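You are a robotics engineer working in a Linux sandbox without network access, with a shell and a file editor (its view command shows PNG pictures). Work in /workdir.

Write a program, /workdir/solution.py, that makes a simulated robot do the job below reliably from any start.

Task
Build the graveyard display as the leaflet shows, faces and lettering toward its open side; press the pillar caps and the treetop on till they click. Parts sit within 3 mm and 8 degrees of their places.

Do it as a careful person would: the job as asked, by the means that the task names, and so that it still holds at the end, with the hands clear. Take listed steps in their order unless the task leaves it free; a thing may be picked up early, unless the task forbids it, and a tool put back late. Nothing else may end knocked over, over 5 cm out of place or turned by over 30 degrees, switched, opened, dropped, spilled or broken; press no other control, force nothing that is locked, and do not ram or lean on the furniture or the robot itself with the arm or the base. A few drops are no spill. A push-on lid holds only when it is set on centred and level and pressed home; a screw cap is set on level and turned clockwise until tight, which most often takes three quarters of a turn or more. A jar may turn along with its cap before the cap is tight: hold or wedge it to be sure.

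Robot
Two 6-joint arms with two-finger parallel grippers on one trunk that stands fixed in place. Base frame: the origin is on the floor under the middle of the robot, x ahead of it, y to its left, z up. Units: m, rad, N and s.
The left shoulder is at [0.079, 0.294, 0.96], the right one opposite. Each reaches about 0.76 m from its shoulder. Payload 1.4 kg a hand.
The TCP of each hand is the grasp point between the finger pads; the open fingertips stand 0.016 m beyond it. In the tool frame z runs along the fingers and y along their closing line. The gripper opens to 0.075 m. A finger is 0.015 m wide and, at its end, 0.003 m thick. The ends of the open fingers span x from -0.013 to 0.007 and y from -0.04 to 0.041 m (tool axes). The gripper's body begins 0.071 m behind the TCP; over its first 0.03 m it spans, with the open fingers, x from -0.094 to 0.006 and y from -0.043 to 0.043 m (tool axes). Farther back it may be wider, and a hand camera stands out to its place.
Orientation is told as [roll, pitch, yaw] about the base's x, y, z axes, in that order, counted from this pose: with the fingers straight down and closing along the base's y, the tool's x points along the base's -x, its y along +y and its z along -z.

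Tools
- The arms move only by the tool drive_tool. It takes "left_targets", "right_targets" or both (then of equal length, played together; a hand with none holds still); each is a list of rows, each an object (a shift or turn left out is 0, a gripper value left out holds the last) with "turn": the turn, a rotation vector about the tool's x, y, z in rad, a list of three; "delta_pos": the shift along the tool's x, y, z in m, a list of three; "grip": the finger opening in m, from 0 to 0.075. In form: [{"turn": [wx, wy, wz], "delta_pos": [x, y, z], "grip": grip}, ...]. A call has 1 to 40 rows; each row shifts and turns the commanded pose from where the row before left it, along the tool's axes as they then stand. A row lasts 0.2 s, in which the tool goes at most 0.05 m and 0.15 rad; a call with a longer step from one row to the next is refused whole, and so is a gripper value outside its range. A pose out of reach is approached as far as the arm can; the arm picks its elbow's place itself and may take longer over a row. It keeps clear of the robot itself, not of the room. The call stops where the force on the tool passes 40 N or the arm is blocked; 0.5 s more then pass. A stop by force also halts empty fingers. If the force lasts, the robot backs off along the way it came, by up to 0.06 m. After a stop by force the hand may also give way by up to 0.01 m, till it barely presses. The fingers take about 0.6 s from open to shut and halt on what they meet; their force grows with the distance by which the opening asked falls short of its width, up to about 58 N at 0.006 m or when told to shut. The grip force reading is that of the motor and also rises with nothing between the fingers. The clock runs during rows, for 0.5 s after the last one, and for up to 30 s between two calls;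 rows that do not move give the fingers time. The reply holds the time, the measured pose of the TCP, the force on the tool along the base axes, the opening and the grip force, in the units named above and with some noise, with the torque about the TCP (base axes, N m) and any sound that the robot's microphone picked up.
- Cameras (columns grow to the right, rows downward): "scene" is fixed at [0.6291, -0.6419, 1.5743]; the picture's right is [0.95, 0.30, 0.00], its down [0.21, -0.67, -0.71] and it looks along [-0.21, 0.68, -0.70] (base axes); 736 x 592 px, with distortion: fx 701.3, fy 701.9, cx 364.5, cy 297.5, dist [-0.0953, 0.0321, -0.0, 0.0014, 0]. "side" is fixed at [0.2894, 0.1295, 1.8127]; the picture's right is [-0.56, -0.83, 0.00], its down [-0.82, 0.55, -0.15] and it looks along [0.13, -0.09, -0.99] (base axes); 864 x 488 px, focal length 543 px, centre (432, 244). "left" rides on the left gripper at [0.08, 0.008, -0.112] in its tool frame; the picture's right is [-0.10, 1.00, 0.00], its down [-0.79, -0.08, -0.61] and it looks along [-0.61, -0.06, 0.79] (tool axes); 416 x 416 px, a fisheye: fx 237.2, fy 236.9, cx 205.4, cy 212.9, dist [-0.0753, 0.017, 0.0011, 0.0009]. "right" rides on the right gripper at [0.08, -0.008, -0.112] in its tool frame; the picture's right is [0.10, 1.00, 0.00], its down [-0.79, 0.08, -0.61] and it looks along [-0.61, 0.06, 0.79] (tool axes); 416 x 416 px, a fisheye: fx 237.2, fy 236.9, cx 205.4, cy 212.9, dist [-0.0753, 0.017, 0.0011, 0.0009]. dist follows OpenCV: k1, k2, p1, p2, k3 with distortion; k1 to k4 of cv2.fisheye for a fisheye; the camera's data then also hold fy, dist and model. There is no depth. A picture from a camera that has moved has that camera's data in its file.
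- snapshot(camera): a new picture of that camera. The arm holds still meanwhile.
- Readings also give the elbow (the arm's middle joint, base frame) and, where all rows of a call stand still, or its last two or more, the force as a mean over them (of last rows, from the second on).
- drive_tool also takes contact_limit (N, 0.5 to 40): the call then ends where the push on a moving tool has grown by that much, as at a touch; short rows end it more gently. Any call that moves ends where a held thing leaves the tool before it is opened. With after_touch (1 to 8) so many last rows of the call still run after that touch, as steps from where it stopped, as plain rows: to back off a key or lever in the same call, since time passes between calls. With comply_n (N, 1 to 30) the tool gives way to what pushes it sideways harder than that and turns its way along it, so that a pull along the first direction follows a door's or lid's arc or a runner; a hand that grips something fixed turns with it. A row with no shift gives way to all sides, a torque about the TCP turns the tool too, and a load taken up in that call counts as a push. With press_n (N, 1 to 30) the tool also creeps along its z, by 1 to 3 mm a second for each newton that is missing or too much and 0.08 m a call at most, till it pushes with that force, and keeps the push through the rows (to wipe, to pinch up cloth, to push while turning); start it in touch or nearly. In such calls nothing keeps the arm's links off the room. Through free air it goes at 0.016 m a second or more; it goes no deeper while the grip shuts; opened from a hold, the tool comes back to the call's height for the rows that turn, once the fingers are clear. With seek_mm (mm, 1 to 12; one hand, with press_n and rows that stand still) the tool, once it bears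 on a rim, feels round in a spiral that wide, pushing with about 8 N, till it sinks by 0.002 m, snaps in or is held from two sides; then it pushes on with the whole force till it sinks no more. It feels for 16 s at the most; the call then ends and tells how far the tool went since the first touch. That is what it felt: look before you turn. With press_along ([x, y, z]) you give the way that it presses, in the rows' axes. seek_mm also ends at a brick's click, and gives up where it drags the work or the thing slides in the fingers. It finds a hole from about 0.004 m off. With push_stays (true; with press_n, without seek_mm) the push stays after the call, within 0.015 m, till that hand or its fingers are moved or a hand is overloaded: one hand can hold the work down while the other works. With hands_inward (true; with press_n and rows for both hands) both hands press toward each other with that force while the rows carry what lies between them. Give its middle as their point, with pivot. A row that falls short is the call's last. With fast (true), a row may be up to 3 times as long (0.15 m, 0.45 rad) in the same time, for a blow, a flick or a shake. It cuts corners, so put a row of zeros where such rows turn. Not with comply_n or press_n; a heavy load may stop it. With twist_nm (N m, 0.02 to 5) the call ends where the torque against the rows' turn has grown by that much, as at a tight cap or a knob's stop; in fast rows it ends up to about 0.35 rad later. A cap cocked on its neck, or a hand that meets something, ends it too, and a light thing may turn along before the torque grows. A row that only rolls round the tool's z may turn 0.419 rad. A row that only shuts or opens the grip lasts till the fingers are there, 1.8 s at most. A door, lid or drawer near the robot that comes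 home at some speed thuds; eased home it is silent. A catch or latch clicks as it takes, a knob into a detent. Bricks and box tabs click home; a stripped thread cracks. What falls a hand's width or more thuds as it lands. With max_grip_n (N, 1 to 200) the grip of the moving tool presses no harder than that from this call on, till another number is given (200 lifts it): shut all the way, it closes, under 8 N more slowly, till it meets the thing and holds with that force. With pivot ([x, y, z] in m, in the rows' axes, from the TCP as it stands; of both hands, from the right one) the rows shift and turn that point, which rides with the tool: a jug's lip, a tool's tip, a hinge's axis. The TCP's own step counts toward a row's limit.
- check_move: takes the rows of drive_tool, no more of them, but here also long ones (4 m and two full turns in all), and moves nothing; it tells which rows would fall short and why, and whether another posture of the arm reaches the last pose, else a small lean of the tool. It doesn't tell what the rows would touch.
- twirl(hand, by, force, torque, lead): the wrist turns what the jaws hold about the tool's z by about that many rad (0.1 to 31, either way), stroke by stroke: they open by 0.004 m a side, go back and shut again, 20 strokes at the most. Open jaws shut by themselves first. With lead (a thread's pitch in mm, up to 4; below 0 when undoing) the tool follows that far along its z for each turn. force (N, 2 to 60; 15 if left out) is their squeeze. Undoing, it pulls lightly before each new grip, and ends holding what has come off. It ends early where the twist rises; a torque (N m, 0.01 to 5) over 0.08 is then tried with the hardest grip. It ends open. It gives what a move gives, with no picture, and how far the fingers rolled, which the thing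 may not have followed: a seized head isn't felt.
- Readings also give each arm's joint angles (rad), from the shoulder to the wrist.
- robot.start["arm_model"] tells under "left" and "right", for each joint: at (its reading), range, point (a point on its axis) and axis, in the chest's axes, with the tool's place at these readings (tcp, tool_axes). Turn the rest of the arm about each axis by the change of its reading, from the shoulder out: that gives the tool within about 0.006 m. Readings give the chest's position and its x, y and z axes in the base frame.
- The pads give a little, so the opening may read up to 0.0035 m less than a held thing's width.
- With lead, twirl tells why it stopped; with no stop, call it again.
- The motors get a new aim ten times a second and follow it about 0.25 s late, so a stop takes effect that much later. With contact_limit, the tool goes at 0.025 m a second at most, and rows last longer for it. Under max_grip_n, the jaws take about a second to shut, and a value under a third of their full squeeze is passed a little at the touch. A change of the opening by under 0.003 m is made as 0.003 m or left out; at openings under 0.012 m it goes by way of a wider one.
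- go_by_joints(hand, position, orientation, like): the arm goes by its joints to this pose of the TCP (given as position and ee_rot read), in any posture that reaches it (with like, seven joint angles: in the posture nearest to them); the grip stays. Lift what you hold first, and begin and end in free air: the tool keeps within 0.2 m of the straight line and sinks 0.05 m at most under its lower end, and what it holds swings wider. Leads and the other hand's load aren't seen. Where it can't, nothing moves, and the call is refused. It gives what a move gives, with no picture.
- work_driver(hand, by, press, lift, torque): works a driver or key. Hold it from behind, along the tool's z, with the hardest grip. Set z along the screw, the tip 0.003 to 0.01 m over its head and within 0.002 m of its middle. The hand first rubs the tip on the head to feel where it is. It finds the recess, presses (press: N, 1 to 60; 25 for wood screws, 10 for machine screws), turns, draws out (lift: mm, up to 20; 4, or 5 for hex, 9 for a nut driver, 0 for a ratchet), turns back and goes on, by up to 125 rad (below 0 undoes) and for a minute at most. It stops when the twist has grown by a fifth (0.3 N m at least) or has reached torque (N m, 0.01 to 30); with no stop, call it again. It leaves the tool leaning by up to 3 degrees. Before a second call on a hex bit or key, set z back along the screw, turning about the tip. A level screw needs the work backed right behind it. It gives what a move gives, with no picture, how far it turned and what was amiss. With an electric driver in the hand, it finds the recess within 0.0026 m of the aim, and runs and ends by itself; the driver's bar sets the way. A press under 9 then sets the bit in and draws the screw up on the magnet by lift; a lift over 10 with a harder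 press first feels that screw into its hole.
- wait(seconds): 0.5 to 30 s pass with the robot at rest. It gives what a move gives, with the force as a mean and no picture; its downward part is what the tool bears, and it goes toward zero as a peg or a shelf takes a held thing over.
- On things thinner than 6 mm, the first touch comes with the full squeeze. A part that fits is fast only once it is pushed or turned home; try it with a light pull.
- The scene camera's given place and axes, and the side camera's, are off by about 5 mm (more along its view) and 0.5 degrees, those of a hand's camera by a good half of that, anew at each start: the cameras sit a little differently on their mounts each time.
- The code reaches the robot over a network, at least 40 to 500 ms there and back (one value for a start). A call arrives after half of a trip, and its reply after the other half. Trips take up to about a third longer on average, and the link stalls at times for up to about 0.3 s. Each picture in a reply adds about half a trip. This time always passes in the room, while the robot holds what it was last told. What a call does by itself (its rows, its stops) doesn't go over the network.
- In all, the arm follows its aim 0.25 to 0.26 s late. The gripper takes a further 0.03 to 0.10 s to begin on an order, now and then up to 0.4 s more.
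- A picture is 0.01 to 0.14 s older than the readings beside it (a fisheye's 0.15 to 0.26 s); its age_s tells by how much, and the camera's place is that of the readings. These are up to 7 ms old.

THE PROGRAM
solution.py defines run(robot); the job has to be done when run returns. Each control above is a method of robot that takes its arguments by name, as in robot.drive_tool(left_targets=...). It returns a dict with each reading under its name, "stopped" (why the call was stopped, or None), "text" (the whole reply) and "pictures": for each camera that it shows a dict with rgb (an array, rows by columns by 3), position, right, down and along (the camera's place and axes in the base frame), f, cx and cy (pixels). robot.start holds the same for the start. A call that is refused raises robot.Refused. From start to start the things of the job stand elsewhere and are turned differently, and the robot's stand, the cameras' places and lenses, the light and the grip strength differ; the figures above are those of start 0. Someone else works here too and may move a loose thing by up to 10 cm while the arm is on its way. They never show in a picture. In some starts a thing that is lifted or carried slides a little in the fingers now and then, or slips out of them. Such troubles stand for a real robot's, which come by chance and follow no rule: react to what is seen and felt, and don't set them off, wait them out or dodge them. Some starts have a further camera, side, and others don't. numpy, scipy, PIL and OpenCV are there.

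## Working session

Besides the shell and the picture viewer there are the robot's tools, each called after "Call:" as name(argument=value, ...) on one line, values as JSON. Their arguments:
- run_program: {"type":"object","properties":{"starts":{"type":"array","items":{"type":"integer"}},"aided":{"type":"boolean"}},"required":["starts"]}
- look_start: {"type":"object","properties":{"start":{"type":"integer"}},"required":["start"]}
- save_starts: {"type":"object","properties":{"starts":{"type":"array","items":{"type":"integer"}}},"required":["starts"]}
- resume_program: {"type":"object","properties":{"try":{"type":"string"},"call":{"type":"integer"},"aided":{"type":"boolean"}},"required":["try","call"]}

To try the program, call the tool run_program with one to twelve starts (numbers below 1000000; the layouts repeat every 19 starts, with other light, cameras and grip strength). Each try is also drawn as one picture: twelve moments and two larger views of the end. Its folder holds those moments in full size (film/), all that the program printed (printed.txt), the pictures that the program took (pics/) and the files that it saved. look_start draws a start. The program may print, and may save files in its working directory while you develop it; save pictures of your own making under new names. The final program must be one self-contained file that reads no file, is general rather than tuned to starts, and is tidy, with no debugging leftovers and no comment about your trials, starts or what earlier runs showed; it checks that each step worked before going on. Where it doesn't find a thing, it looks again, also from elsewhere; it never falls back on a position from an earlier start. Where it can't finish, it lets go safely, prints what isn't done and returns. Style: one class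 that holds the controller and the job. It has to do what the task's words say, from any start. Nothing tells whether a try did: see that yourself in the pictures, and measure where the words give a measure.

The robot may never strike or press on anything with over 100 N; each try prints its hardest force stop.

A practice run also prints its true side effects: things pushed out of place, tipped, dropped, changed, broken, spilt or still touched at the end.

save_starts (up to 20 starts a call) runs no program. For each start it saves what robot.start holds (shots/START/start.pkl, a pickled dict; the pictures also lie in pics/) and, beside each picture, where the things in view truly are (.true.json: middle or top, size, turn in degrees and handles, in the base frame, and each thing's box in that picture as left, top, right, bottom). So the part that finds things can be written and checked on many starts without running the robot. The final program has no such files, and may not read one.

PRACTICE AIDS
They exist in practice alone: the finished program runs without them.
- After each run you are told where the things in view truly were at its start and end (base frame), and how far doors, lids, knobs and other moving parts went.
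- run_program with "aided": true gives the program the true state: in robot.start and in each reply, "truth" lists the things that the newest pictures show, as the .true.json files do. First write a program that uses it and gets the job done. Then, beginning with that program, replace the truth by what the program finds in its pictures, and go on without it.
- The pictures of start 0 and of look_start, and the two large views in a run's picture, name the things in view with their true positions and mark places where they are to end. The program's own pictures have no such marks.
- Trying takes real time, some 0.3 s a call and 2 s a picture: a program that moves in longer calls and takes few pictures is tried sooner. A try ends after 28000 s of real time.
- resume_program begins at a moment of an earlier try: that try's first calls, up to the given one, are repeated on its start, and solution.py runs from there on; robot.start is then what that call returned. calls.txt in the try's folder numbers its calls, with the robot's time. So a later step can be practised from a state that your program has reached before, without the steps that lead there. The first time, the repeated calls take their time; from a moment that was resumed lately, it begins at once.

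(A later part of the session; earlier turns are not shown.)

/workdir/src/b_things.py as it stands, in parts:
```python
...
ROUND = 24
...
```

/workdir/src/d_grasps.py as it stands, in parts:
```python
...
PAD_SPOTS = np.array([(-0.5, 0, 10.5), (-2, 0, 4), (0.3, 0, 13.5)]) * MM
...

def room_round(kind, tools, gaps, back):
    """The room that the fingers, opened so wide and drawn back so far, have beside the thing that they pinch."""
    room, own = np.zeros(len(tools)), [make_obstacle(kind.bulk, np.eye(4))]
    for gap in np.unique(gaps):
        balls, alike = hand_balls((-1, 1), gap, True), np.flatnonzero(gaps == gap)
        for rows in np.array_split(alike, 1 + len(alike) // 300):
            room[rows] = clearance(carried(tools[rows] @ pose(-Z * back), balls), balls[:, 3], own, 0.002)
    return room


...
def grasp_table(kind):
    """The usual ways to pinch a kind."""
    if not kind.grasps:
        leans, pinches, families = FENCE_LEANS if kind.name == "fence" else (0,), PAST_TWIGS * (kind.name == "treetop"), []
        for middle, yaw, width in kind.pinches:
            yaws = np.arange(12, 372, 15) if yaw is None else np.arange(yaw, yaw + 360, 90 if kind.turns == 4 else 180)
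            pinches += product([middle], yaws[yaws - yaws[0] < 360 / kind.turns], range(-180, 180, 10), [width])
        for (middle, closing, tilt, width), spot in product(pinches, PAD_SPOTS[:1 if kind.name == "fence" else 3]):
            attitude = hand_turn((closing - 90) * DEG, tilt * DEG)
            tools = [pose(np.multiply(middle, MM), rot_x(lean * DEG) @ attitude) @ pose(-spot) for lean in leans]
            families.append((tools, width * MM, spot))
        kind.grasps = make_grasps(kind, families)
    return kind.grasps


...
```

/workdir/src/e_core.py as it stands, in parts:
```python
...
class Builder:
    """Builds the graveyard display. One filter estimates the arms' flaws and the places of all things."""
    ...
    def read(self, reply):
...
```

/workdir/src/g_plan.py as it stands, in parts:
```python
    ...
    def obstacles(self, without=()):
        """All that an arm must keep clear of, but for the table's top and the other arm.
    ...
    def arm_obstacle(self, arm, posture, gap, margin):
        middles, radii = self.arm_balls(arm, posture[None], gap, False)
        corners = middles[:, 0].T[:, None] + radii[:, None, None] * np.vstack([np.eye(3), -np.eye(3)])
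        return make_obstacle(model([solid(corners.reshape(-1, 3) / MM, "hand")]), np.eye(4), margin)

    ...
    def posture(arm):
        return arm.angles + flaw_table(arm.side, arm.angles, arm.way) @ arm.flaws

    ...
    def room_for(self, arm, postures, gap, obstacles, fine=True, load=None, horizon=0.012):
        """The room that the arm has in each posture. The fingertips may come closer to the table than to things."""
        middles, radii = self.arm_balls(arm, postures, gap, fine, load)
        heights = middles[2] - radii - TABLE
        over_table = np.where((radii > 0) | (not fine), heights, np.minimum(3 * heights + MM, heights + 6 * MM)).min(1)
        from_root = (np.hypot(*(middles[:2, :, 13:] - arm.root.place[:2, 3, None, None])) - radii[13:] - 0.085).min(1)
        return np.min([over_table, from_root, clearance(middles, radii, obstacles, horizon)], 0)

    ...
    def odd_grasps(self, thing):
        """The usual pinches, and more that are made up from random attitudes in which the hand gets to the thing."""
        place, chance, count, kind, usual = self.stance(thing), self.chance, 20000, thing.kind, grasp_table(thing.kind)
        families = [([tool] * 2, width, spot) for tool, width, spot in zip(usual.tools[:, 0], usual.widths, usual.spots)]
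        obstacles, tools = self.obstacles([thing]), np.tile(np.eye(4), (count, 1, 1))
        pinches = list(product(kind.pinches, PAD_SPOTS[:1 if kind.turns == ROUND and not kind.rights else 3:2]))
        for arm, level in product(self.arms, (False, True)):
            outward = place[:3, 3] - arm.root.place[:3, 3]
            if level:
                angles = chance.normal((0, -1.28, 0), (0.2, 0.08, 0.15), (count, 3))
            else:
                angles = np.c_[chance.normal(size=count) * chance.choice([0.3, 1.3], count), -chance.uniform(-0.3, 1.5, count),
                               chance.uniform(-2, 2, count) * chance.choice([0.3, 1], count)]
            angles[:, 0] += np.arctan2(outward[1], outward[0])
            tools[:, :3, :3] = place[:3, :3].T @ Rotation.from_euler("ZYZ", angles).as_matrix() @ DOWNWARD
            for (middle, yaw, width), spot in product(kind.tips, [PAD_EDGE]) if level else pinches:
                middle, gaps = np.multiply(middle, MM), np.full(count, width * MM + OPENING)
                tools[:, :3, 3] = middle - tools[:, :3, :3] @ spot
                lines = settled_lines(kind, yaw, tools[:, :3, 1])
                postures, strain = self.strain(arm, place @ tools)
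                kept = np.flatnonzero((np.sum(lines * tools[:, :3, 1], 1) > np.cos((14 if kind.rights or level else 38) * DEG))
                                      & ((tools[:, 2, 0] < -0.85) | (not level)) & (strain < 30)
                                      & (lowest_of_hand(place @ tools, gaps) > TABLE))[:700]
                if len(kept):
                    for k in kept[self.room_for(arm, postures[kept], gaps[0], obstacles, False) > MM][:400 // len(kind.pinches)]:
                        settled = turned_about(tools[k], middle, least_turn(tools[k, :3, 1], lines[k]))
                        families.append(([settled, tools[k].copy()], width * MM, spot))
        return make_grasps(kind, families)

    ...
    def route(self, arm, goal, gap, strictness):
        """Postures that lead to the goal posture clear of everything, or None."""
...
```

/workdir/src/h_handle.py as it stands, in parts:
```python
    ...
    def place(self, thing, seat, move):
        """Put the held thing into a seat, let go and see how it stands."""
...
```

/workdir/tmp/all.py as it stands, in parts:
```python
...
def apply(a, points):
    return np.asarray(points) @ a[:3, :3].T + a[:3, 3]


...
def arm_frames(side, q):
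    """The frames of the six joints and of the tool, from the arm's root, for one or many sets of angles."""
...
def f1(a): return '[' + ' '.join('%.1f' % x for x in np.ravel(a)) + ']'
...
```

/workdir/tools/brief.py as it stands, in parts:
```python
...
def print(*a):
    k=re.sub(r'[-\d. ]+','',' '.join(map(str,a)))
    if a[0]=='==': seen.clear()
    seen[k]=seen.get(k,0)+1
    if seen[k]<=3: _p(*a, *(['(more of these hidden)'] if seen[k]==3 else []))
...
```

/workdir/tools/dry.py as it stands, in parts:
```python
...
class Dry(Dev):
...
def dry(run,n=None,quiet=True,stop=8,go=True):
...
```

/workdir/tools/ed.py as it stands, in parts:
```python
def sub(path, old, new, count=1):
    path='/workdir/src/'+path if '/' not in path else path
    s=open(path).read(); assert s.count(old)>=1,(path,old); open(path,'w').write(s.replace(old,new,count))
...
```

```bash
cd /workdir && PYTHONPATH=tools python - <<'E'
from ed import *
sub('g_plan.py','list(product(kind.pinches, PAD_SPOTS[:1 if kind.turns == ROUND and not kind.rights else 3:2]))','list(product(kind.pinches, pad_spots(kind)[::2]))')
sub('d_grasps.py','PAD_SPOTS[:1 if kind.name == "fence" else 3]','pad_spots(kind)')
sub('d_grasps.py','def room_round(','''def pad_spots(kind):
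    """Where on the pads a kind may be held. The pads' very ends would squeeze a rod out."""
    return PAD_SPOTS[:{"fence": 1, "trunk": 2}.get(kind.name, 3)]


def room_round(''')
E
cat > tmp/t133.py <<'E'
exec(open('/workdir/tools/dry.py').read().split("if __name__")[0])
def _route(s,arm,goal,gap,strictness):
    r=Builder.route(s,arm,goal,gap,strictness)
    if r is None:
        print('route none',strictness)
        other=s.other(arm); names=['beam','furn']+[x.kind.name for x in s.things if x is not arm.held and not x.lost]+['other']
        obs=s.obstacles([arm.held])+[s.arm_obstacle(other,s.posture(other),other.gap,0.03)]; load=apply(arm.held.place,arm.held.kind.points) if arm.held else None
        if strictness<.31:
          for q in np.linspace(s.posture(arm),goal,12):
            T=arm.root.place@arm_frames(arm.side,q)[6]
            print(f1(T[:3,3]*1e3),[(n,round(float(r)*1e3)) for n,o in zip(names,obs) for r in s.room_for(arm,q[None],gap,[o],False,load,.03) if r<.028])
    return r
Dry.route=_route
s=dry('045_start102',655,quiet=False)
E
python tmp/t133.py 2>&1 | head -50 | cut -c1-170
```

```text
655 PLAN t0 cpu1 trunk [813.9 -175.6] right cost 15.5 to trunk tilts 76 76 w6 z64 lean True
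665 PLAN t0 cpu3 back left pillar [351.9 55.6] left cost 0.8 to back left pillar tilts 20 20 w18 z49 lean False
673 PLAN t0 cpu4 back right pillar [379.4 104.8] right cost 1.4 to back right pillar tilts 30 30 w18 z49 lean False
684 PLAN t0 cpu4 front left pillar [652.0 -308.2] right cost 1.1 to front left pillar tilts 30 30 w18 z37 lean False
694 PLAN t0 cpu5 front right pillar [540.7 310.7] left cost 5.2 to front right pillar tilts 40 40 w18 z49 lean False
route none 0.75
route none 0.6
702 PLAN t0 cpu10 back fence [465.5 115.1] left cost 1.2 to back fence tilts 30 30 w4 z39 lean False
709 PLAN t0 cpu10 left fence [492.6 142.0] right cost 4.1 to left fence tilts 28 10 w4 z39 lean True
720 PLAN t0 cpu11 right fence [519.7 169.0] right cost 5.4 to right fence tilts 37 20 w4 z39 lean True
730 PLAN t0 cpu12 back left cap [334.5 96.4] left cost 2.3 to back left cap tilts 0 0 w23 z7 lean False
738 PLAN t0 cpu17 back right cap [326.5 12.1] right cost 5.3 to back right cap tilts 24 24 w23 z7 lean False
746 PLAN t0 cpu18 front left cap [389.8 -37.5] right cost 1.2 to front left cap tilts 0 0 w23 z7 lean False
753 PLAN t0 cpu19 front right cap [413.3 74.2] right cost 1.7 to front right cap tilts 0 0 w23 z7 lean False
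763 PLAN t0 cpu27 treetop [711.7 -219.7] right cost 15.3 to [346.5 86.6] tilts 49 49 w17 z6 lean False
773 PLAN t0 cpu33 treetop [346.3 86.3] left cost 8.6 to [360.5 130.7] tilts 6 6 w17 z6 lean False
781 PLAN t0 cpu33 treetop [360.3 130.1] right cost 4.8 to treetop tilts 33 51 w17 z6 lean False
792   fork right 0.61
The graveyard display is built.
045_start102 moves 15 drags 1 cpu 33 {} [('trunk', 16), ('front right pillar', 5), ('left fence', 4), ('right fence', 5), ('back right cap', 5), ('treetop', 15), ('treeto
```

```bash
cd /workdir && ls && wc -l src/*.py && cat tools/mk.sh && cat tools/dev.py && cat tmp/main.py
```

```text
pics
runs
shots
solution.py
src
start0
tmp
tools
   105 src/a_geometry.py
   121 src/b_shapes.py
   232 src/b_things.py
   283 src/c_vision.py
   173 src/c_vision2.py
   115 src/d_arms.py
   174 src/d_grasps.py
   406 src/e_core.py
   322 src/f_find.py
   311 src/g_plan.py
   384 src/h_handle.py
   244 src/i_job.py
  2870 total
#!/bin/bash
cd /workdir; (echo "import os; os.environ['OPENBLAS_NUM_THREADS']='1'"; cat src/[a-y]_*.py tools/dev.py $1) > /workdir/solution.py; python -m pyflakes solution.py 2>/dev/null | grep -i undefined; python -c "import ast;ast.parse(open('/workdir/solution.py').read())"


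# ======================= dev harness
import pickle, os, time, resource
np.set_printoptions(precision=2, suppress=True, linewidth=200)
T0, LIMIT = time.time(), 4500
D6 = np.array([1e3] * 3 + [1 / DEG] * 3)
def extra(r): return [l for l in r['text'].split('\n') if not (l.startswith(('left_', 'right_', 'chest', 't:', 'drive_tool t', 'wait t', 'go_by_joints t', 'stops so far')) or 'joints allow' in l)]
def show(im, s=4, g=0.7):
    im = (255 * (np.clip(im, 0, 255) / 255.) ** g).astype(np.uint8)[::-1, ::-1, ::-1]
    return cv2.resize(im, None, fx=s, fy=s, interpolation=cv2.INTER_CUBIC if s >= 1 else cv2.INTER_AREA)
def trio(v, c, s=3):
    b = c.box; return np.hstack([show(v.image[b[1]:b[3], b[0]:b[2]], s), show(c.painting, s), show(128 + 3 * c.error * v.usable[b[1]:b[3], b[0]:b[2], None], s, 1)])
class Tap:
    def __init__(s, robot): s.r = robot; s.start = robot.start; s.Refused = robot.Refused; s.n = 0; s.truth = robot.start.get('truth'); s.t = 0; s.pic = None
    def __getattr__(s, name):
        f = getattr(s.r, name)
        def g(**k):
            r = f(**k); s.n += 1; s.t = r.get('t', s.t)
            if r.get('truth'): s.truth = r['truth']
            if name == 'snapshot': s.pic = r['pictures'][k['camera']]
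            return r
        return g
NAMES = {'plinth': 'plinth', 'yellow': 'yellow pumpkin', 'orange': 'orange pumpkin', 'mound': 'mound', 'cross': 'cross', 'headstone': 'headstone', 'doll': 'doll', 'ghost': 'ghost', 'trunk': 'trunk', 'pillar': 'pillar', 'fence': 'fence'}
def truths(T):
    T = T['things'] if isinstance(T, dict) else T
    return [([v for k, v in NAMES.items() if k in t['name']][0], pose([*t['centre'][:2], t['centre'][2] - t['size'][2] / 2], rot_z(t['yaw'] * DEG))) for t in T]
MIDS = {'yellow pumpkin': (0, 0, .012), 'orange pumpkin': (0, 0, .0145), 'doll': (0, -.0025, .0225), 'ghost': (0, 0, .0195)}
def f1(a): return '[' + ' '.join('%.1f' % x for x in np.ravel(a)) + ']'
class Dev(Builder):
    pics = True
    def __init__(s, robot): Builder.__init__(s, Tap(robot))
    def follow(s, arm, path, rest=0, free=True, **o):
        a0, c0 = arm.angles.copy(), arm.command.copy(); s.sent = []
        r = Builder.follow(s, arm, path, rest, free, **o)
        with open('moves.pkl', 'ab') as f: pickle.dump(dict(n=s.robot.n, side=arm.side, a0=a0, c0=c0, path=np.array(path), sent=np.array(s.sent), a1=arm.angles.copy(), c1=arm.command.copy(), rest=rest, free=free, lags=arm.lags.copy(), force=arm.force, held=bool(arm.held)), f)
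        s.sent = []
        return r
    def send(s, arm, commands, grip=None, **o): s.sent = getattr(s, 'sent', []) + list(commands); return Builder.send(s, arm, commands, grip, **o)
    def put(s, k, T, sp): t = [t for t in s.all(k) if t.lost][0]; s.reset(t, None, T, sp); t.faced = True; return t
    def from_truth(s):
        for k, T in truths(s.robot.truth):
            T[2, 3] = TABLE + (.004 if k in ('fence', 'cross', 'trunk') else 0)
            if k == 'doll': T = T @ pose((0, .0025, 0))
            s.put(k, T, [2, 2, .1, .06, .06, 1] if k != 'plinth' else [1, 1, .01, .01, .01, .6])
        f = s.all('fence'); P = np.mean([t.place for t in f], 0); P = pose([*P[:2, 3], TABLE], f[0].place[:3, :3] @ rot_z(np.pi * (f[0].place[1, 0] > 0))); s.put('rack', P, [2, 2, .1, .06, .06, 1])
        s.put('stand', P @ pose((.3885, .003, 0)), [2, 2, .1, .06, .06, 1]); s.put('leaflet', P @ pose((.19, .105, 0)), [1] * 6)
    def all(s, k): return [t for t in s.things if t.kind.name == k]
    def say(s, *a): print(s.robot.n, *a)
    def bearing(s, arm, p): d = np.asarray(p)[:2] - arm_root(arm.side)[:2, 3]; return np.arctan2(d[1], d[0])

    def note(s, what, *a):
        if what == 'track':
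            v, t, f = a
            s.say(' ', t.kind.name, f'q{f.misfit:.2f} s{f.surprise:.1f} b{f.backing:.2f}' if f else 'none', s.err(t), *(['held', f1(t.place[:3, 3] * 1e3)] if t is v.arm.held else []))
            if f and s.pics: b = f.copy.box; cv2.imwrite(f'{s.robot.n:03d}_{t.kind.name.split()[0]}.png', trio(v, f.copy, min(3, 300 / max(b[2] - b[0], b[3] - b[1]))))
        elif what == 'reply':
            e = extra(a[0])
            if e or a[0]['stopped']: s.say('  !', a[0]['stopped'], e)
        elif what == 'lag':
            if a[1] > 25: s.say('  lag', f1(a[0] * 1e3), 's%.0f' % a[1])
        elif what == 'opinion': s.say('  opinion', a[0].kind.name, f'q{a[1].misfit:.2f} s{a[1].surprise:.1f} b{a[1].backing:.2f}', f1(a[2]))
        elif what == 'gap': s.say('GAP', a[0].kind.name, f1(s.where(a[0])[:3, 3] * 1e3), f'{a[1]:.0f}/{a[2]:.0f}')
        elif what == 'landed': s.say('  landed', f1(a[0] * D6), f1(a[1].force))
        elif what == 'grip': s.say(f'  grip {a[0].gap*1e3:.1f} of {a[1].width*1e3:.1f}, {a[0].squeeze} N')
        elif what in ('try', 'down', 'hover'): s.say(' ', what, f1(a[0] * 1e3 - [0, 0, a[2].depth * 1e3 * (what != 'down')]), 'aside', f1(a[1][:2] * 1e3), 'F', a[3].force[2])
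        elif what == 'placed':
            d = difference(s.relate(s.plinth, a[0])[0], a[1].place) * D6; d[5] = wrap(d[5], 360 / a[0].kind.turns); s.say('PLACED', a[1].name, f1(d), *a[2:])
        elif what == 'found': s.say('FOUND', a[0].kind.name, f1(s.where(a[0])[:3, 3] * 1e3), 'up', f1(s.where(a[0])[2, :3]), 'yaw %.0f' % (yaw_of(s.where(a[0])) / DEG), f1(a[1]), s.err(a[0]))
        elif what == 'plan':
            t, name, m = a
            s.say(f'PLAN t{s.robot.t:.0f} cpu{time.process_time():.0f}', name + ('' if t.kind.name in name else ':' + t.kind.name), f1(s.where(t)[:2, 3] * 1e3), *([m.arm.name, f'cost {m.cost:.1f} DUMP {f1(m.tool[:3,3]*1e3)}' if not hasattr(m, 'grasp') else f'cost {m.cost:.1f} to {m.seat.name if m.seat else f1((m.tool@inverse(m.held))[:2,3]*1e3)} tilts {180-lean_of(s.where(t) @ m.grasp)/DEG:.0f} {180-lean_of(m.tool)/DEG:.0f} w{m.width*1e3:.0f} z{apply(m.held,m.spot)[2]*1e3:.0f} lean {m.leaning}'] if m else ['NONE']))
        elif what == 'keep':
            s.keep(a[0])
            if time.time() - T0 > LIMIT: raise KeyboardInterrupt
        elif what == 'trouble': s.say('TROUBLE', a[0] if type(a[0]) is RuntimeError else 'BUG ' + __import__('traceback').format_exc(-4))
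        else: s.say(what.upper() if what in ('trouble', 'drag', 'faced', 'audit') else '  ' + what, *[f1(x) if isinstance(x, np.ndarray) else '%.2f' % x if isinstance(x, float) else x for x in a])
    def err(s, t):
        T = s.robot.truth; T = T['things'] if isinstance(T, dict) else T or []
        C = [np.array(x['centre']) for x in T if t.kind.name.split()[0] in x['name']]; P = [np.array(x['centre']) for x in T if 'plinth' in x['name']]
        if P: s.true_plinth = P[0]
        if not C or not hasattr(s, 'true_plinth') or t is s.plinth: return ''
        c = apply(s.where(t), MIDS.get(t.kind.name, t.shape.middle)) - apply(s.where(s.plinth), [0, 0, .0135]) + s.true_plinth + [0, 0, .0005]
        return 'err' + f1((c - min(C, key=lambda x: norm(x - c))) * 1e3)
    def keep(s, tag):
        shared = {id(s.robot): ('robot', 0), **{id(k): ('kind', n) for n, k in KINDS.items()}, **{id(k.shape): ('shape', n) for n, k in KINDS.items()}, **{id(a.lens): ('lens', a.name) for a in s.arms}}
        with open(f'state_{s.robot.n:04d}.pkl', 'wb') as f:
            P = pickle.Pickler(f); P.persistent_id = lambda o: shared.get(id(o)); P.dump((s.robot.n, s.__dict__))
def restored(cls, robot, path):
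    s = cls.__new__(cls); U = pickle.Unpickler(open(path, 'rb')); run = os.path.dirname(path); tap = Tap(robot); L = {}
    def load(k):
        if k[0] == 'lens':
            if k[1] not in L: L[k[1]] = make_lens(pickle.load(open(run + '/lenses.pkl', 'rb'))[k[1]])
            return L[k[1]]
        return tap if k[0] == 'robot' else KINDS[k[1]] if k[0] == 'kind' else KINDS[k[1]].shape
    U.persistent_load = load; tap.n, d = U.load(); s.doubtful = False; s.__dict__.update(d)
    for a in s.arms:
        if not hasattr(a, 'aim'): a.lags, a.doubt, a.surprise = LAG_MEANS.copy(), np.diag(np.r_[np.zeros(6), LAG_SPREADS] ** 2), 0; s.rebase(a, a.command, 4)
    if robot.start.get('t'): __import__('shutil').copy(run + '/lenses.pkl', 'lenses.pkl')
    return s
def begin(robot):
    pickle.dump({c: robot.start['pictures'][c] for c in ('left', 'right')}, open('lenses.pkl', 'wb')); return Dev(robot)
def run(robot):
    import traceback
    s=begin(robot); s.pics=False
    try: s.build()
    except BaseException: print(traceback.format_exc(-3))
    s.say('END t',s.robot.t,'cpu %.0f'%time.process_time(),'real %.0f'%(time.time()-T0),'mem',resource.getrusage(0).ru_maxrss//1000)
    print('\n'*3000)
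```

```bash
cd /workdir && cat tools/dry.py && cat src/i_job.py
```

```text
exec(open('/workdir/tools/off.py').read())
os.chdir('/workdir/tmp/out')
class Dry(Dev):
    quiet=True
    def follow(s,arm,path,rest=0,free=True,**o):
        arm.angles=arm.command=path[-1]; s.robot.n+=1
        if o.get('grip') is not None: arm.gap=o['grip']
        return {'stopped':None}
    def send(s,arm,commands,grip=None,**o):
        if grip is not None: arm.gap=grip or s.width
    width=0
    def pinch(s,thing,move):
        s.width=move.width
        try: Builder.pinch(s,thing,move)
        finally: s.width=0
    def draw_out(s,*a): pass
    def snapshot(s,arm): return None
    def track(s,*a): return True
    def track_held(s,*a): pass
    def screened(s,*a): return False
    def watch_plinth(s,v): return True
    def notice_gaps(s,v): pass
    def inspect(s,t):
        if t.signs[36]>t.signs[0]+.3 and t.kind.name=='headstone': t.place=t.place@FACE_SPINS[36]
        t.faced=True
    def audit(s): pass
    def search(s,t): t.searches+=1
    def keep(s,tag): pass
    def click(s,*a): return True
    def insert(s,thing,seat,move):
        arm=move.arm; goal=s.seat_pose(seat)@pose(rotation=s.seat_pose(seat)[:3,:3].T@(move.tool@inverse(move.held))[:3,:3])@inverse(thing.place)
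        s.travel(arm,shifted(goal,Z*(seat.depth+HOVER))); s.check_room(arm,goal,move.width,[thing]); s.glide(arm,goal); thing.fast=seat.kind.name=='cap'
    def note(s,what,*a):
        if what=='trouble':
            s.log.append((str(a[0]) if type(a[0]) is RuntimeError else __import__('traceback').format_exc(-3))+':'+(s.busy.kind.name if s.busy else ''))
            if len(s.log)>s.stop: raise KeyboardInterrupt
        if what=='plan': s.costs.append((a[1],a[2].cost))
        if what in('plan','trouble','drag','handle','fork') and not s.quiet: Dev.note(s,what,*a)
def dry(run,n=None,quiet=True,stop=8,go=True):
    fs=sorted(glob.glob(f'/workdir/runs/{run}/state_*.pkl')); f=[x for x in fs if int(x[-8:-4])>=25][0] if n is None else [x for x in fs if int(x[-8:-4])<=n][-1]
    s=restored(Dry,NoRobot(),f); s.quiet,s.log,s.costs,s.stop,s.surveyed=quiet,[],[],stop,True
    for a in s.arms:
        if 'fixed' in run: a.angles=a.command=s.readings_for(a,pose((0.28,0.45*a.side,0.98),hand_turn(0,15*DEG))); a.parked=True
    for t in s.things: t.failures=0 if n is None else t.failures; t.setbacks=0
    if not go: return s
    t0=time.process_time()
    try: s.build()
    except KeyboardInterrupt: print('gave up at',next(x.name for x in SEATS if not s.done(x)))
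    print(run,'moves',len(s.costs),'drags',s.drags,'cpu %.0f'%(time.process_time()-t0),dict(Counter(s.log)),[(n,round(float(c))) for n,c in s.costs if c>4],flush=True)
    return s
RUNS={k:f'fixed{k}' for k in range(19)}
def why(s,t,st=None,top=6):
    g=grasp_table(t.kind); st=st or s.source_station(t,g); obs=s.obstacles([t]); names=['beam','furn']+[x.kind.name for x in s.things if x is not t and not x.lost]
    print(t.kind.name,f1(st.place[:3,3]*1e3),'up',f1(st.place[2,:3]),'yaw %.0f'%(yaw_of(st.place)/DEG),'hopeful',np.isfinite(st.costs).sum((1,2)))
    for i,arm in enumerate(s.arms):
        I=np.argwhere(np.isfinite(st.costs[i])); I=I[s.chance.permutation(len(I))[:400]]; rows=[]
        for f,v in I:
            T=st.place@g.tools[f,v]; P,strain=s.strain(arm,approaches(T[None],st.rise)[:,0]); rows.append((s.room_for(arm,P,g.openings[f,v],obs).min()-9*np.isinf(strain.max()),f,v,T,P,strain))
        rows.sort(key=lambda r:-r[0]); seen=set()
        for r,f,v,T,P,strain in rows:
            k=(round(lean_of(T),1),round(np.arctan2(T[1,2],T[0,2]),1))
            if k in seen or len(seen)>=top: continue
            seen.add(k); own=s.room_for(arm,P,g.openings[f,v],[])
            print('  ',arm.name,'tilt %.0f bear %.0f z%.0f'%(180-lean_of(T)/DEG,np.arctan2(T[1,2],T[0,2])/DEG,apply(g.held[f,v],g.spots[f])[2]*1e3),'strain %.1f %.1f'%(strain[0],strain.max()),'tab %.1f'%(own.min()*1e3),[(n,round(float(q.min())*1e3),int(q.argmin())) for n,o in zip(names,obs) for q in [s.room_for(arm,P,g.openings[f,v],[o])] if q.min()<min(own.min()-1e-4,.003)][:3])
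def route_why(s,arm,goal,gap):
    other=s.other(arm); names=['beam','furn']+[x.kind.name for x in s.things if x is not arm.held and not x.lost]+['other']
    obs=s.obstacles([arm.held])+[s.arm_obstacle(other,s.posture(other),other.gap,0.03)]; load=apply(arm.held.place,arm.held.kind.points) if arm.held else None
    for nm,q in (('start',s.posture(arm)),('goal',goal)):
        T=arm.root.place@arm_frames(arm.side,q)[6]; own=s.room_for(arm,q[None],gap,[],False,load,.03)[0]
        print('   ',arm.name,nm,f1(T[:3,3]*1e3),'tilt %.0f'%(180-lean_of(T)/DEG),q.round(2),'held' if arm.held else '','gap %.0f own %.0f'%(gap*1e3,own*1e3),[(n,round(float(r)*1e3)) for n,o in zip(names,obs) for r in s.room_for(arm,q[None],gap,[o],False,load,.03) if r<min(own,.02)-1e-4])
def _route(s,arm,goal,gap,strictness):
    r=Builder.route(s,arm,goal,gap,strictness)
    if r is None and strictness<.31 and len(s.log)<2: route_why(s,arm,goal,gap)
    return r
Dry.route=_route
if __name__=='__main__' and 'dry.py' in sys.argv[0]:
    for k in [int(x) for x in sys.argv[1:] if x!='v'] or RUNS: dry(RUNS[k],quiet='v' not in sys.argv)
    # ------------------------------------------------------------ moving the plinth within reach

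    def hardship(self, places):
        """For poses of the plinth: how hard the arms would find it to fill the open seats."""
        roots = np.array([arm.root.place[:2, 3] for arm in self.arms])
        fetching = (np.maximum(np.linalg.norm(roots - self.where(self.rack)[:2, 3], axis=1) - 0.56, 0) / 0.05) ** 2
        total = np.zeros(len(places))
        for seat in SEATS:
            if self.done(seat):
                continue
            if seat.kind.name == "fence":
                strains = [self.strain(arm, (places @ seat.place)[:, None] @ FENCE_HOLDS)[1].min(1) for arm in self.arms]
                total += np.minimum(np.min(strains + (fetching - fetching.min())[:, None], 0), 30)
            else:
                distances = np.linalg.norm((places @ seat.place)[:, None, :2, 3] - roots, axis=-1).min(1)
                total += (np.maximum(distances - (0.5 if seat.clicks else 0.54), 0) / (0.04 if seat.clicks else 0.06)) ** 2
        return total

    def better_place(self):
        """A shift of the plinth that is worth making and the parts in its way, or None."""
        here, bench = self.where(self.plinth), self.where(self.rack)
        now = self.hardship(here[None])[0]
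        if now < (12 if self.drags else 5):
            return None
        grid = np.stack(np.meshgrid(np.arange(-0.03, 0.42, 0.01), np.arange(-0.175, 0.02, 0.01), [0]), -1).reshape(-1, 3)
        shifts = (apply(bench, grid) - here[:3, 3]) * [1, 1, 0]
        places = np.array([shifted(here, shift) for shift in shifts])
        corners = (inverse(bench) @ places) @ np.array([(x * MM, y * MM, 0, 1) for x, y in CORNERS.values()]).T
        costs = self.hardship(places) + 6 * np.linalg.norm(shifts, axis=1) + (np.maximum(-0.225 - corners[:, 1].min(1), 0) / 0.015) ** 4
        shifts, costs = shifts[costs < now], costs[costs < now]
        ways = np.linspace(0, 1, 7)[:, None, None, None] * (shifts @ here[:3, :3])[:, None, :2]
        blockers = []
        for thing in self.things:
            points = thinned(apply(inverse(here) @ self.where(thing), thing.kind.points)[:, :2], 0.012)
            if thing is self.leaflet:
                points = apply(inverse(here) @ self.where(thing), np.linspace((-0.21, 0, 0), (0.21, 0, 0), 30))[:, :2]
            if thing.lost or thing is self.plinth or thing.parent is self.plinth:
                continue
            room = np.abs(points - ways).max(-1).min(-1) - 0.084
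            if thing in self.parts and thing.parent is None:
                blocking = (room.min(0) < np.minimum(0.012, room[0] - 0.002)) | (room[-1] < 0.012)
                blockers.append((thing, blocking))
                costs = costs + 0.7 * blocking
            else:
                costs = costs + np.where(room.min(0) < np.minimum(0.008, room[0] - 0.001), np.inf, 0)
        if not len(costs) or costs.min() > now - 2:
            return None
        best = costs.argmin()
        self.note("drag", shifts[best] * 1e3, now, costs[best], [thing.kind.name for thing, blocking in blockers if blocking[best]])
        return shifts[best], [thing for thing, blocking in blockers if blocking[best]]

    def drag(self, shift):
        """Slide the plinth, holding it by two free pegs or by a part that stands in a square pocket."""
        self.busy, options = self.plinth, []
        riders = [thing for thing in self.things if thing is self.plinth or thing.parent is self.plinth]
        carriers = {name for seat in SEATS if seat.name in self.seated for name in seat.on}
        for handle in [self.plinth] + [thing for name, thing in self.seated.items() if name not in carriers
                                       and thing.kind.name in ("mound", "headstone", "pillar")]:
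            grasps = grasp_table(handle.kind)
            station = self.source_station(handle, grasps)
            station.costs += self.make_station(grasps, shifted(station.place, shift)).costs
            station.checked = np.isinf(station.costs)
            for index, arm in enumerate(self.arms):
                self.check_station(station, grasps, index, np.zeros(len(grasps.costs)), self.obstacles([handle]))
                costs = np.where(station.checked[index], station.costs[index], np.inf)
                for choice in zip(*np.unravel_index(np.argsort(costs, None)[:5], costs.shape)):
                    move = make_move(arm, grasps, *choice)
                    move.thing, move.cost = handle, costs[choice]
                    postures = self.strain(arm, (shifted(station.place, shift) @ move.grasp)[None])[0]
                    if np.isfinite(move.cost) and self.room_for(arm, postures, move.opening, self.obstacles(riders))[0] > 2 * MM:
                        options.append(move)
        if not options:
            raise RuntimeError("the plinth cannot be brought within reach")
        move = min(options, key=lambda move: move.cost)
        self.note("handle", move.thing.kind.name, move.arm.name, move.cost, move.width * 1e3)
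        self.pinch(move.thing, move)
        arm, start = move.arm, self.where(move.arm)
        self.glide(arm, shifted(start, shift), 4 + int(norm(shift) / 0.008), 1, free=False)
        place = self.where(arm) @ inverse(start) @ self.where(self.plinth)
        self.reset(self.plinth, None, pose((*place[:2, 3], TABLE), rot_z(yaw_of(place))), (2, 2, 0, 0, 0, 2))
        self.release(arm, move.opening)
        self.drags += 1
        self.need_plinth(self.snapshot(arm))

    # ------------------------------------------------------------ the job

    def done(self, seat):
        thing = self.seated.get(seat.name)
        if thing and seat.name == "treetop":
            return thing.fast and norm((thing.place[:3, 3] - seat.place[:3, 3])[:2]) < 2.5 * MM
        return bool(thing)

    def locked(self, seat):
        """Whether a seat's part carries another, or is shut in by a cap."""
        return any(seat.name in other.on or other.clicks and set(other.on) & set(seat.on)
                   for other in SEATS if other.name in self.seated and other is not seat)

    def take_stock(self):
        """Count the parts as seated that sit in their seats."""
        for seat in SEATS:
            thing = self.occupant(seat)
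            if (seat.name not in self.seated and thing and self.sits(thing, seat) and all(name in self.seated for name in seat.on)
                    and (thing.fast or seat.kind.name != "cap")):
                self.attach(thing, self.plinth)
                self.seated[seat.name] = thing

    def second_opinion(self, view, thing):
        """The step from where a part on the plinth is taken to be to where one view shows it, or None if it is not there.

        What the view cannot tell is not a number."""
        known = self.covariance.copy()
        self.loosen(thing, SEAT_DOUBT)
        found, self.covariance = self.fit(view, thing), known
        if not found or found.misfit > 0.9 or found.backing < -0.1:
            return None
        camera = self.relate(self.plinth, view.arm.camera)[0]
        scaled = both(camera[:3, :3]) * (SEAT_DOUBT * UNITS)[:, None]
        left = np.diag(np.linalg.inv(np.eye(6) + scaled @ found.information @ scaled.T))
        self.note("opinion", thing, found, np.where(left < 0.5, difference(camera @ found.place, thing.place) / UNITS, np.nan))
        return np.where(left < 0.5, difference(camera @ found.place, thing.place), np.nan)

    def audit(self):
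        """Look at the display from several sides and count out the parts that most views show to be amiss."""
        seats = [seat for seat in SEATS if seat.name in self.seated]
        middles = np.array([apply(self.where(self.seated[seat.name]), seat.kind.shape.middle) for seat in seats])
        opinions = {seat.name: [] for seat in seats}
        for view in islice(self.views_of(middles + Z * 0.012, np.ones((len(seats), len(SIDES))), self.arms, 0.18), 4):
            for seat in seats:
                if not self.plinth.lost and self.in_plain_sight(view, self.seated[seat.name]):
                    opinions[seat.name].append(self.second_opinion(view, self.seated[seat.name]))
        self.doubtful = self.plinth.lost
        for seat in seats[::-1]:
            thing, steps = self.seated[seat.name], [step for step in opinions[seat.name] if step is not None]
            thing.place = nudged(thing.place, np.nanmedian(steps + [np.zeros(6)], 0))
            self.note("placed", thing, seat, self.sits(thing, seat), len(steps), len(opinions[seat.name]))
            if thing.fast or self.locked(seat):
                continue
            if len(opinions[seat.name]) > 2 * len(steps):
                self.lose(thing)
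            elif not self.sits(thing, seat):
                self.loosen(thing, SEAT_DOUBT)
                self.unseat(thing)

    def fill(self, seat):
        """Make the next move toward filling a seat."""
        things = [arm.held for arm in self.arms if arm.held] or [
            thing for thing in self.parts if thing.kind is seat.kind and not thing.lost and thing not in self.seated.values()]
        if not things:
            raise RuntimeError(f"no {seat.kind.name} is to be found")
        if not things[0].faced and things[0].parent not in self.arms:
            self.busy = things[0]
            self.inspect(things[0])
        if things[0].faced:
            spins = FACE_SPINS[::3] if seat.name == "treetop" else FACE_SPINS[:1]
            self.carry(things, self.seat_pose(seat) @ spins, seat)
        else:
            spots = self.free_spots(things[0], self.obstacles(things))
            self.carry(things, [pose((x, y, TABLE), rot_z(yaw * DEG)) for x, y in spots for yaw in (-110, -90, -70)])

    def step(self):
        """Do the next thing that the job needs. Tells whether there was any."""
        self.busy, self.reserved = None, []
        held = [arm.held for arm in self.arms if arm.held]
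        if not self.surveyed:
            self.survey()
            return True
        if self.plinth.lost:
            self.search(self.plinth)
            return True
        self.take_stock()
        seat = next((seat for seat in SEATS if not self.done(seat)), None)
        stage = "whole" if seat is None else seat.kind.name if seat.kind.name in ("pillar", "cap") else None
        lost = [thing for thing in self.parts if thing.lost and thing.searches < (4 if seat and thing.kind is seat.kind else 2)]
        strays = [thing for thing in self.parts if not thing.lost and thing not in self.seated.values() and not held
                  and np.all(np.abs(apply(self.relate(self.plinth, thing)[0], thing.shape.middle)[:2]) < 0.09)]
        patience = len(self.seated) + sum(thing.failures for thing in self.parts)
        better = seat and self.plinth.failures < 3 + patience and self.better_place()
        if better:
            swept = [apply(shifted(self.where(self.plinth), k * better[0]), self.plinth.shape.solids[0].corners) for k in (0, 1)]
            self.reserved = [make_obstacle(model([solid(np.vstack(swept) / MM, "grass")]), np.eye(4), 0.012)]
        if self.doubtful and self.seated:
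            self.audit()
        elif held and (better or seat is None or held[0].kind is not seat.kind or held[0].setbacks > 1 and held[0].setbacks % 3 != 1):
            self.carry(held)
        elif lost and not held:
            self.search(min(lost, key=lambda thing: thing.searches))
        elif stage and stage not in self.audited and not held:
            self.audit()
            if all(self.done(other) for other in SEATS[:SEATS.index(seat) if seat else None]):
                self.audited.add(stage)
        elif seat is None:
            return False
        elif any(thing.kind is not seat.kind for thing in strays):
            self.carry([thing for thing in strays if thing.kind is not seat.kind][:1])
        elif better and better[1]:
            self.carry(better[1])
        elif better:
            self.drag(better[0])
        elif seat.name in self.seated:
            self.press_treetop(seat)
        else:
            self.fill(seat)
        return True

    def blame(self, thing):
        """Count a failure against a thing. After every second one a loose part is looked for anew."""
        thing.failures += 1
        thing.setbacks += 1
        if thing.failures % 2 == 0 and thing in self.parts and thing.parent not in self.arms and thing not in self.seated.values():
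            self.lose(thing)

    def build(self):
        """Work until the display stands, or until too much has gone wrong."""
        troubles, shaken = 0, False
        for _ in range(200):
            self.note("keep", "")
            try:
                if shaken:
                    shaken = False
                    for arm in self.arms:
                        self.retreat(arm)
                if not self.step():
                    break
            except Exception as trouble:
                self.note("trouble", trouble)
                troubles, shaken = troubles + 1, True
                if self.busy:
                    self.blame(self.busy)
                if troubles > 30:
                    break
        self.finish()

    def finish(self):
        """Let go, draw both hands clear and say what is not done."""
        for arm in self.arms:
            if arm.held:
                lowest = apply(self.where(arm.held), arm.held.shape.corners)[:, 2].min()
                self.glide(arm, shifted(self.where(arm), Z * (TABLE - lowest)), 12, free=False, contact_limit=8)
                self.release(arm, arm.gap + OPENING)
            self.retreat(arm)
        for arm in self.arms:
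            self.park(arm)
        undone = [seat.name for seat in SEATS if not self.done(seat)]
        print("Not done: " + ", ".join(undone) + "." if undone else "The graveyard display is built.")
```

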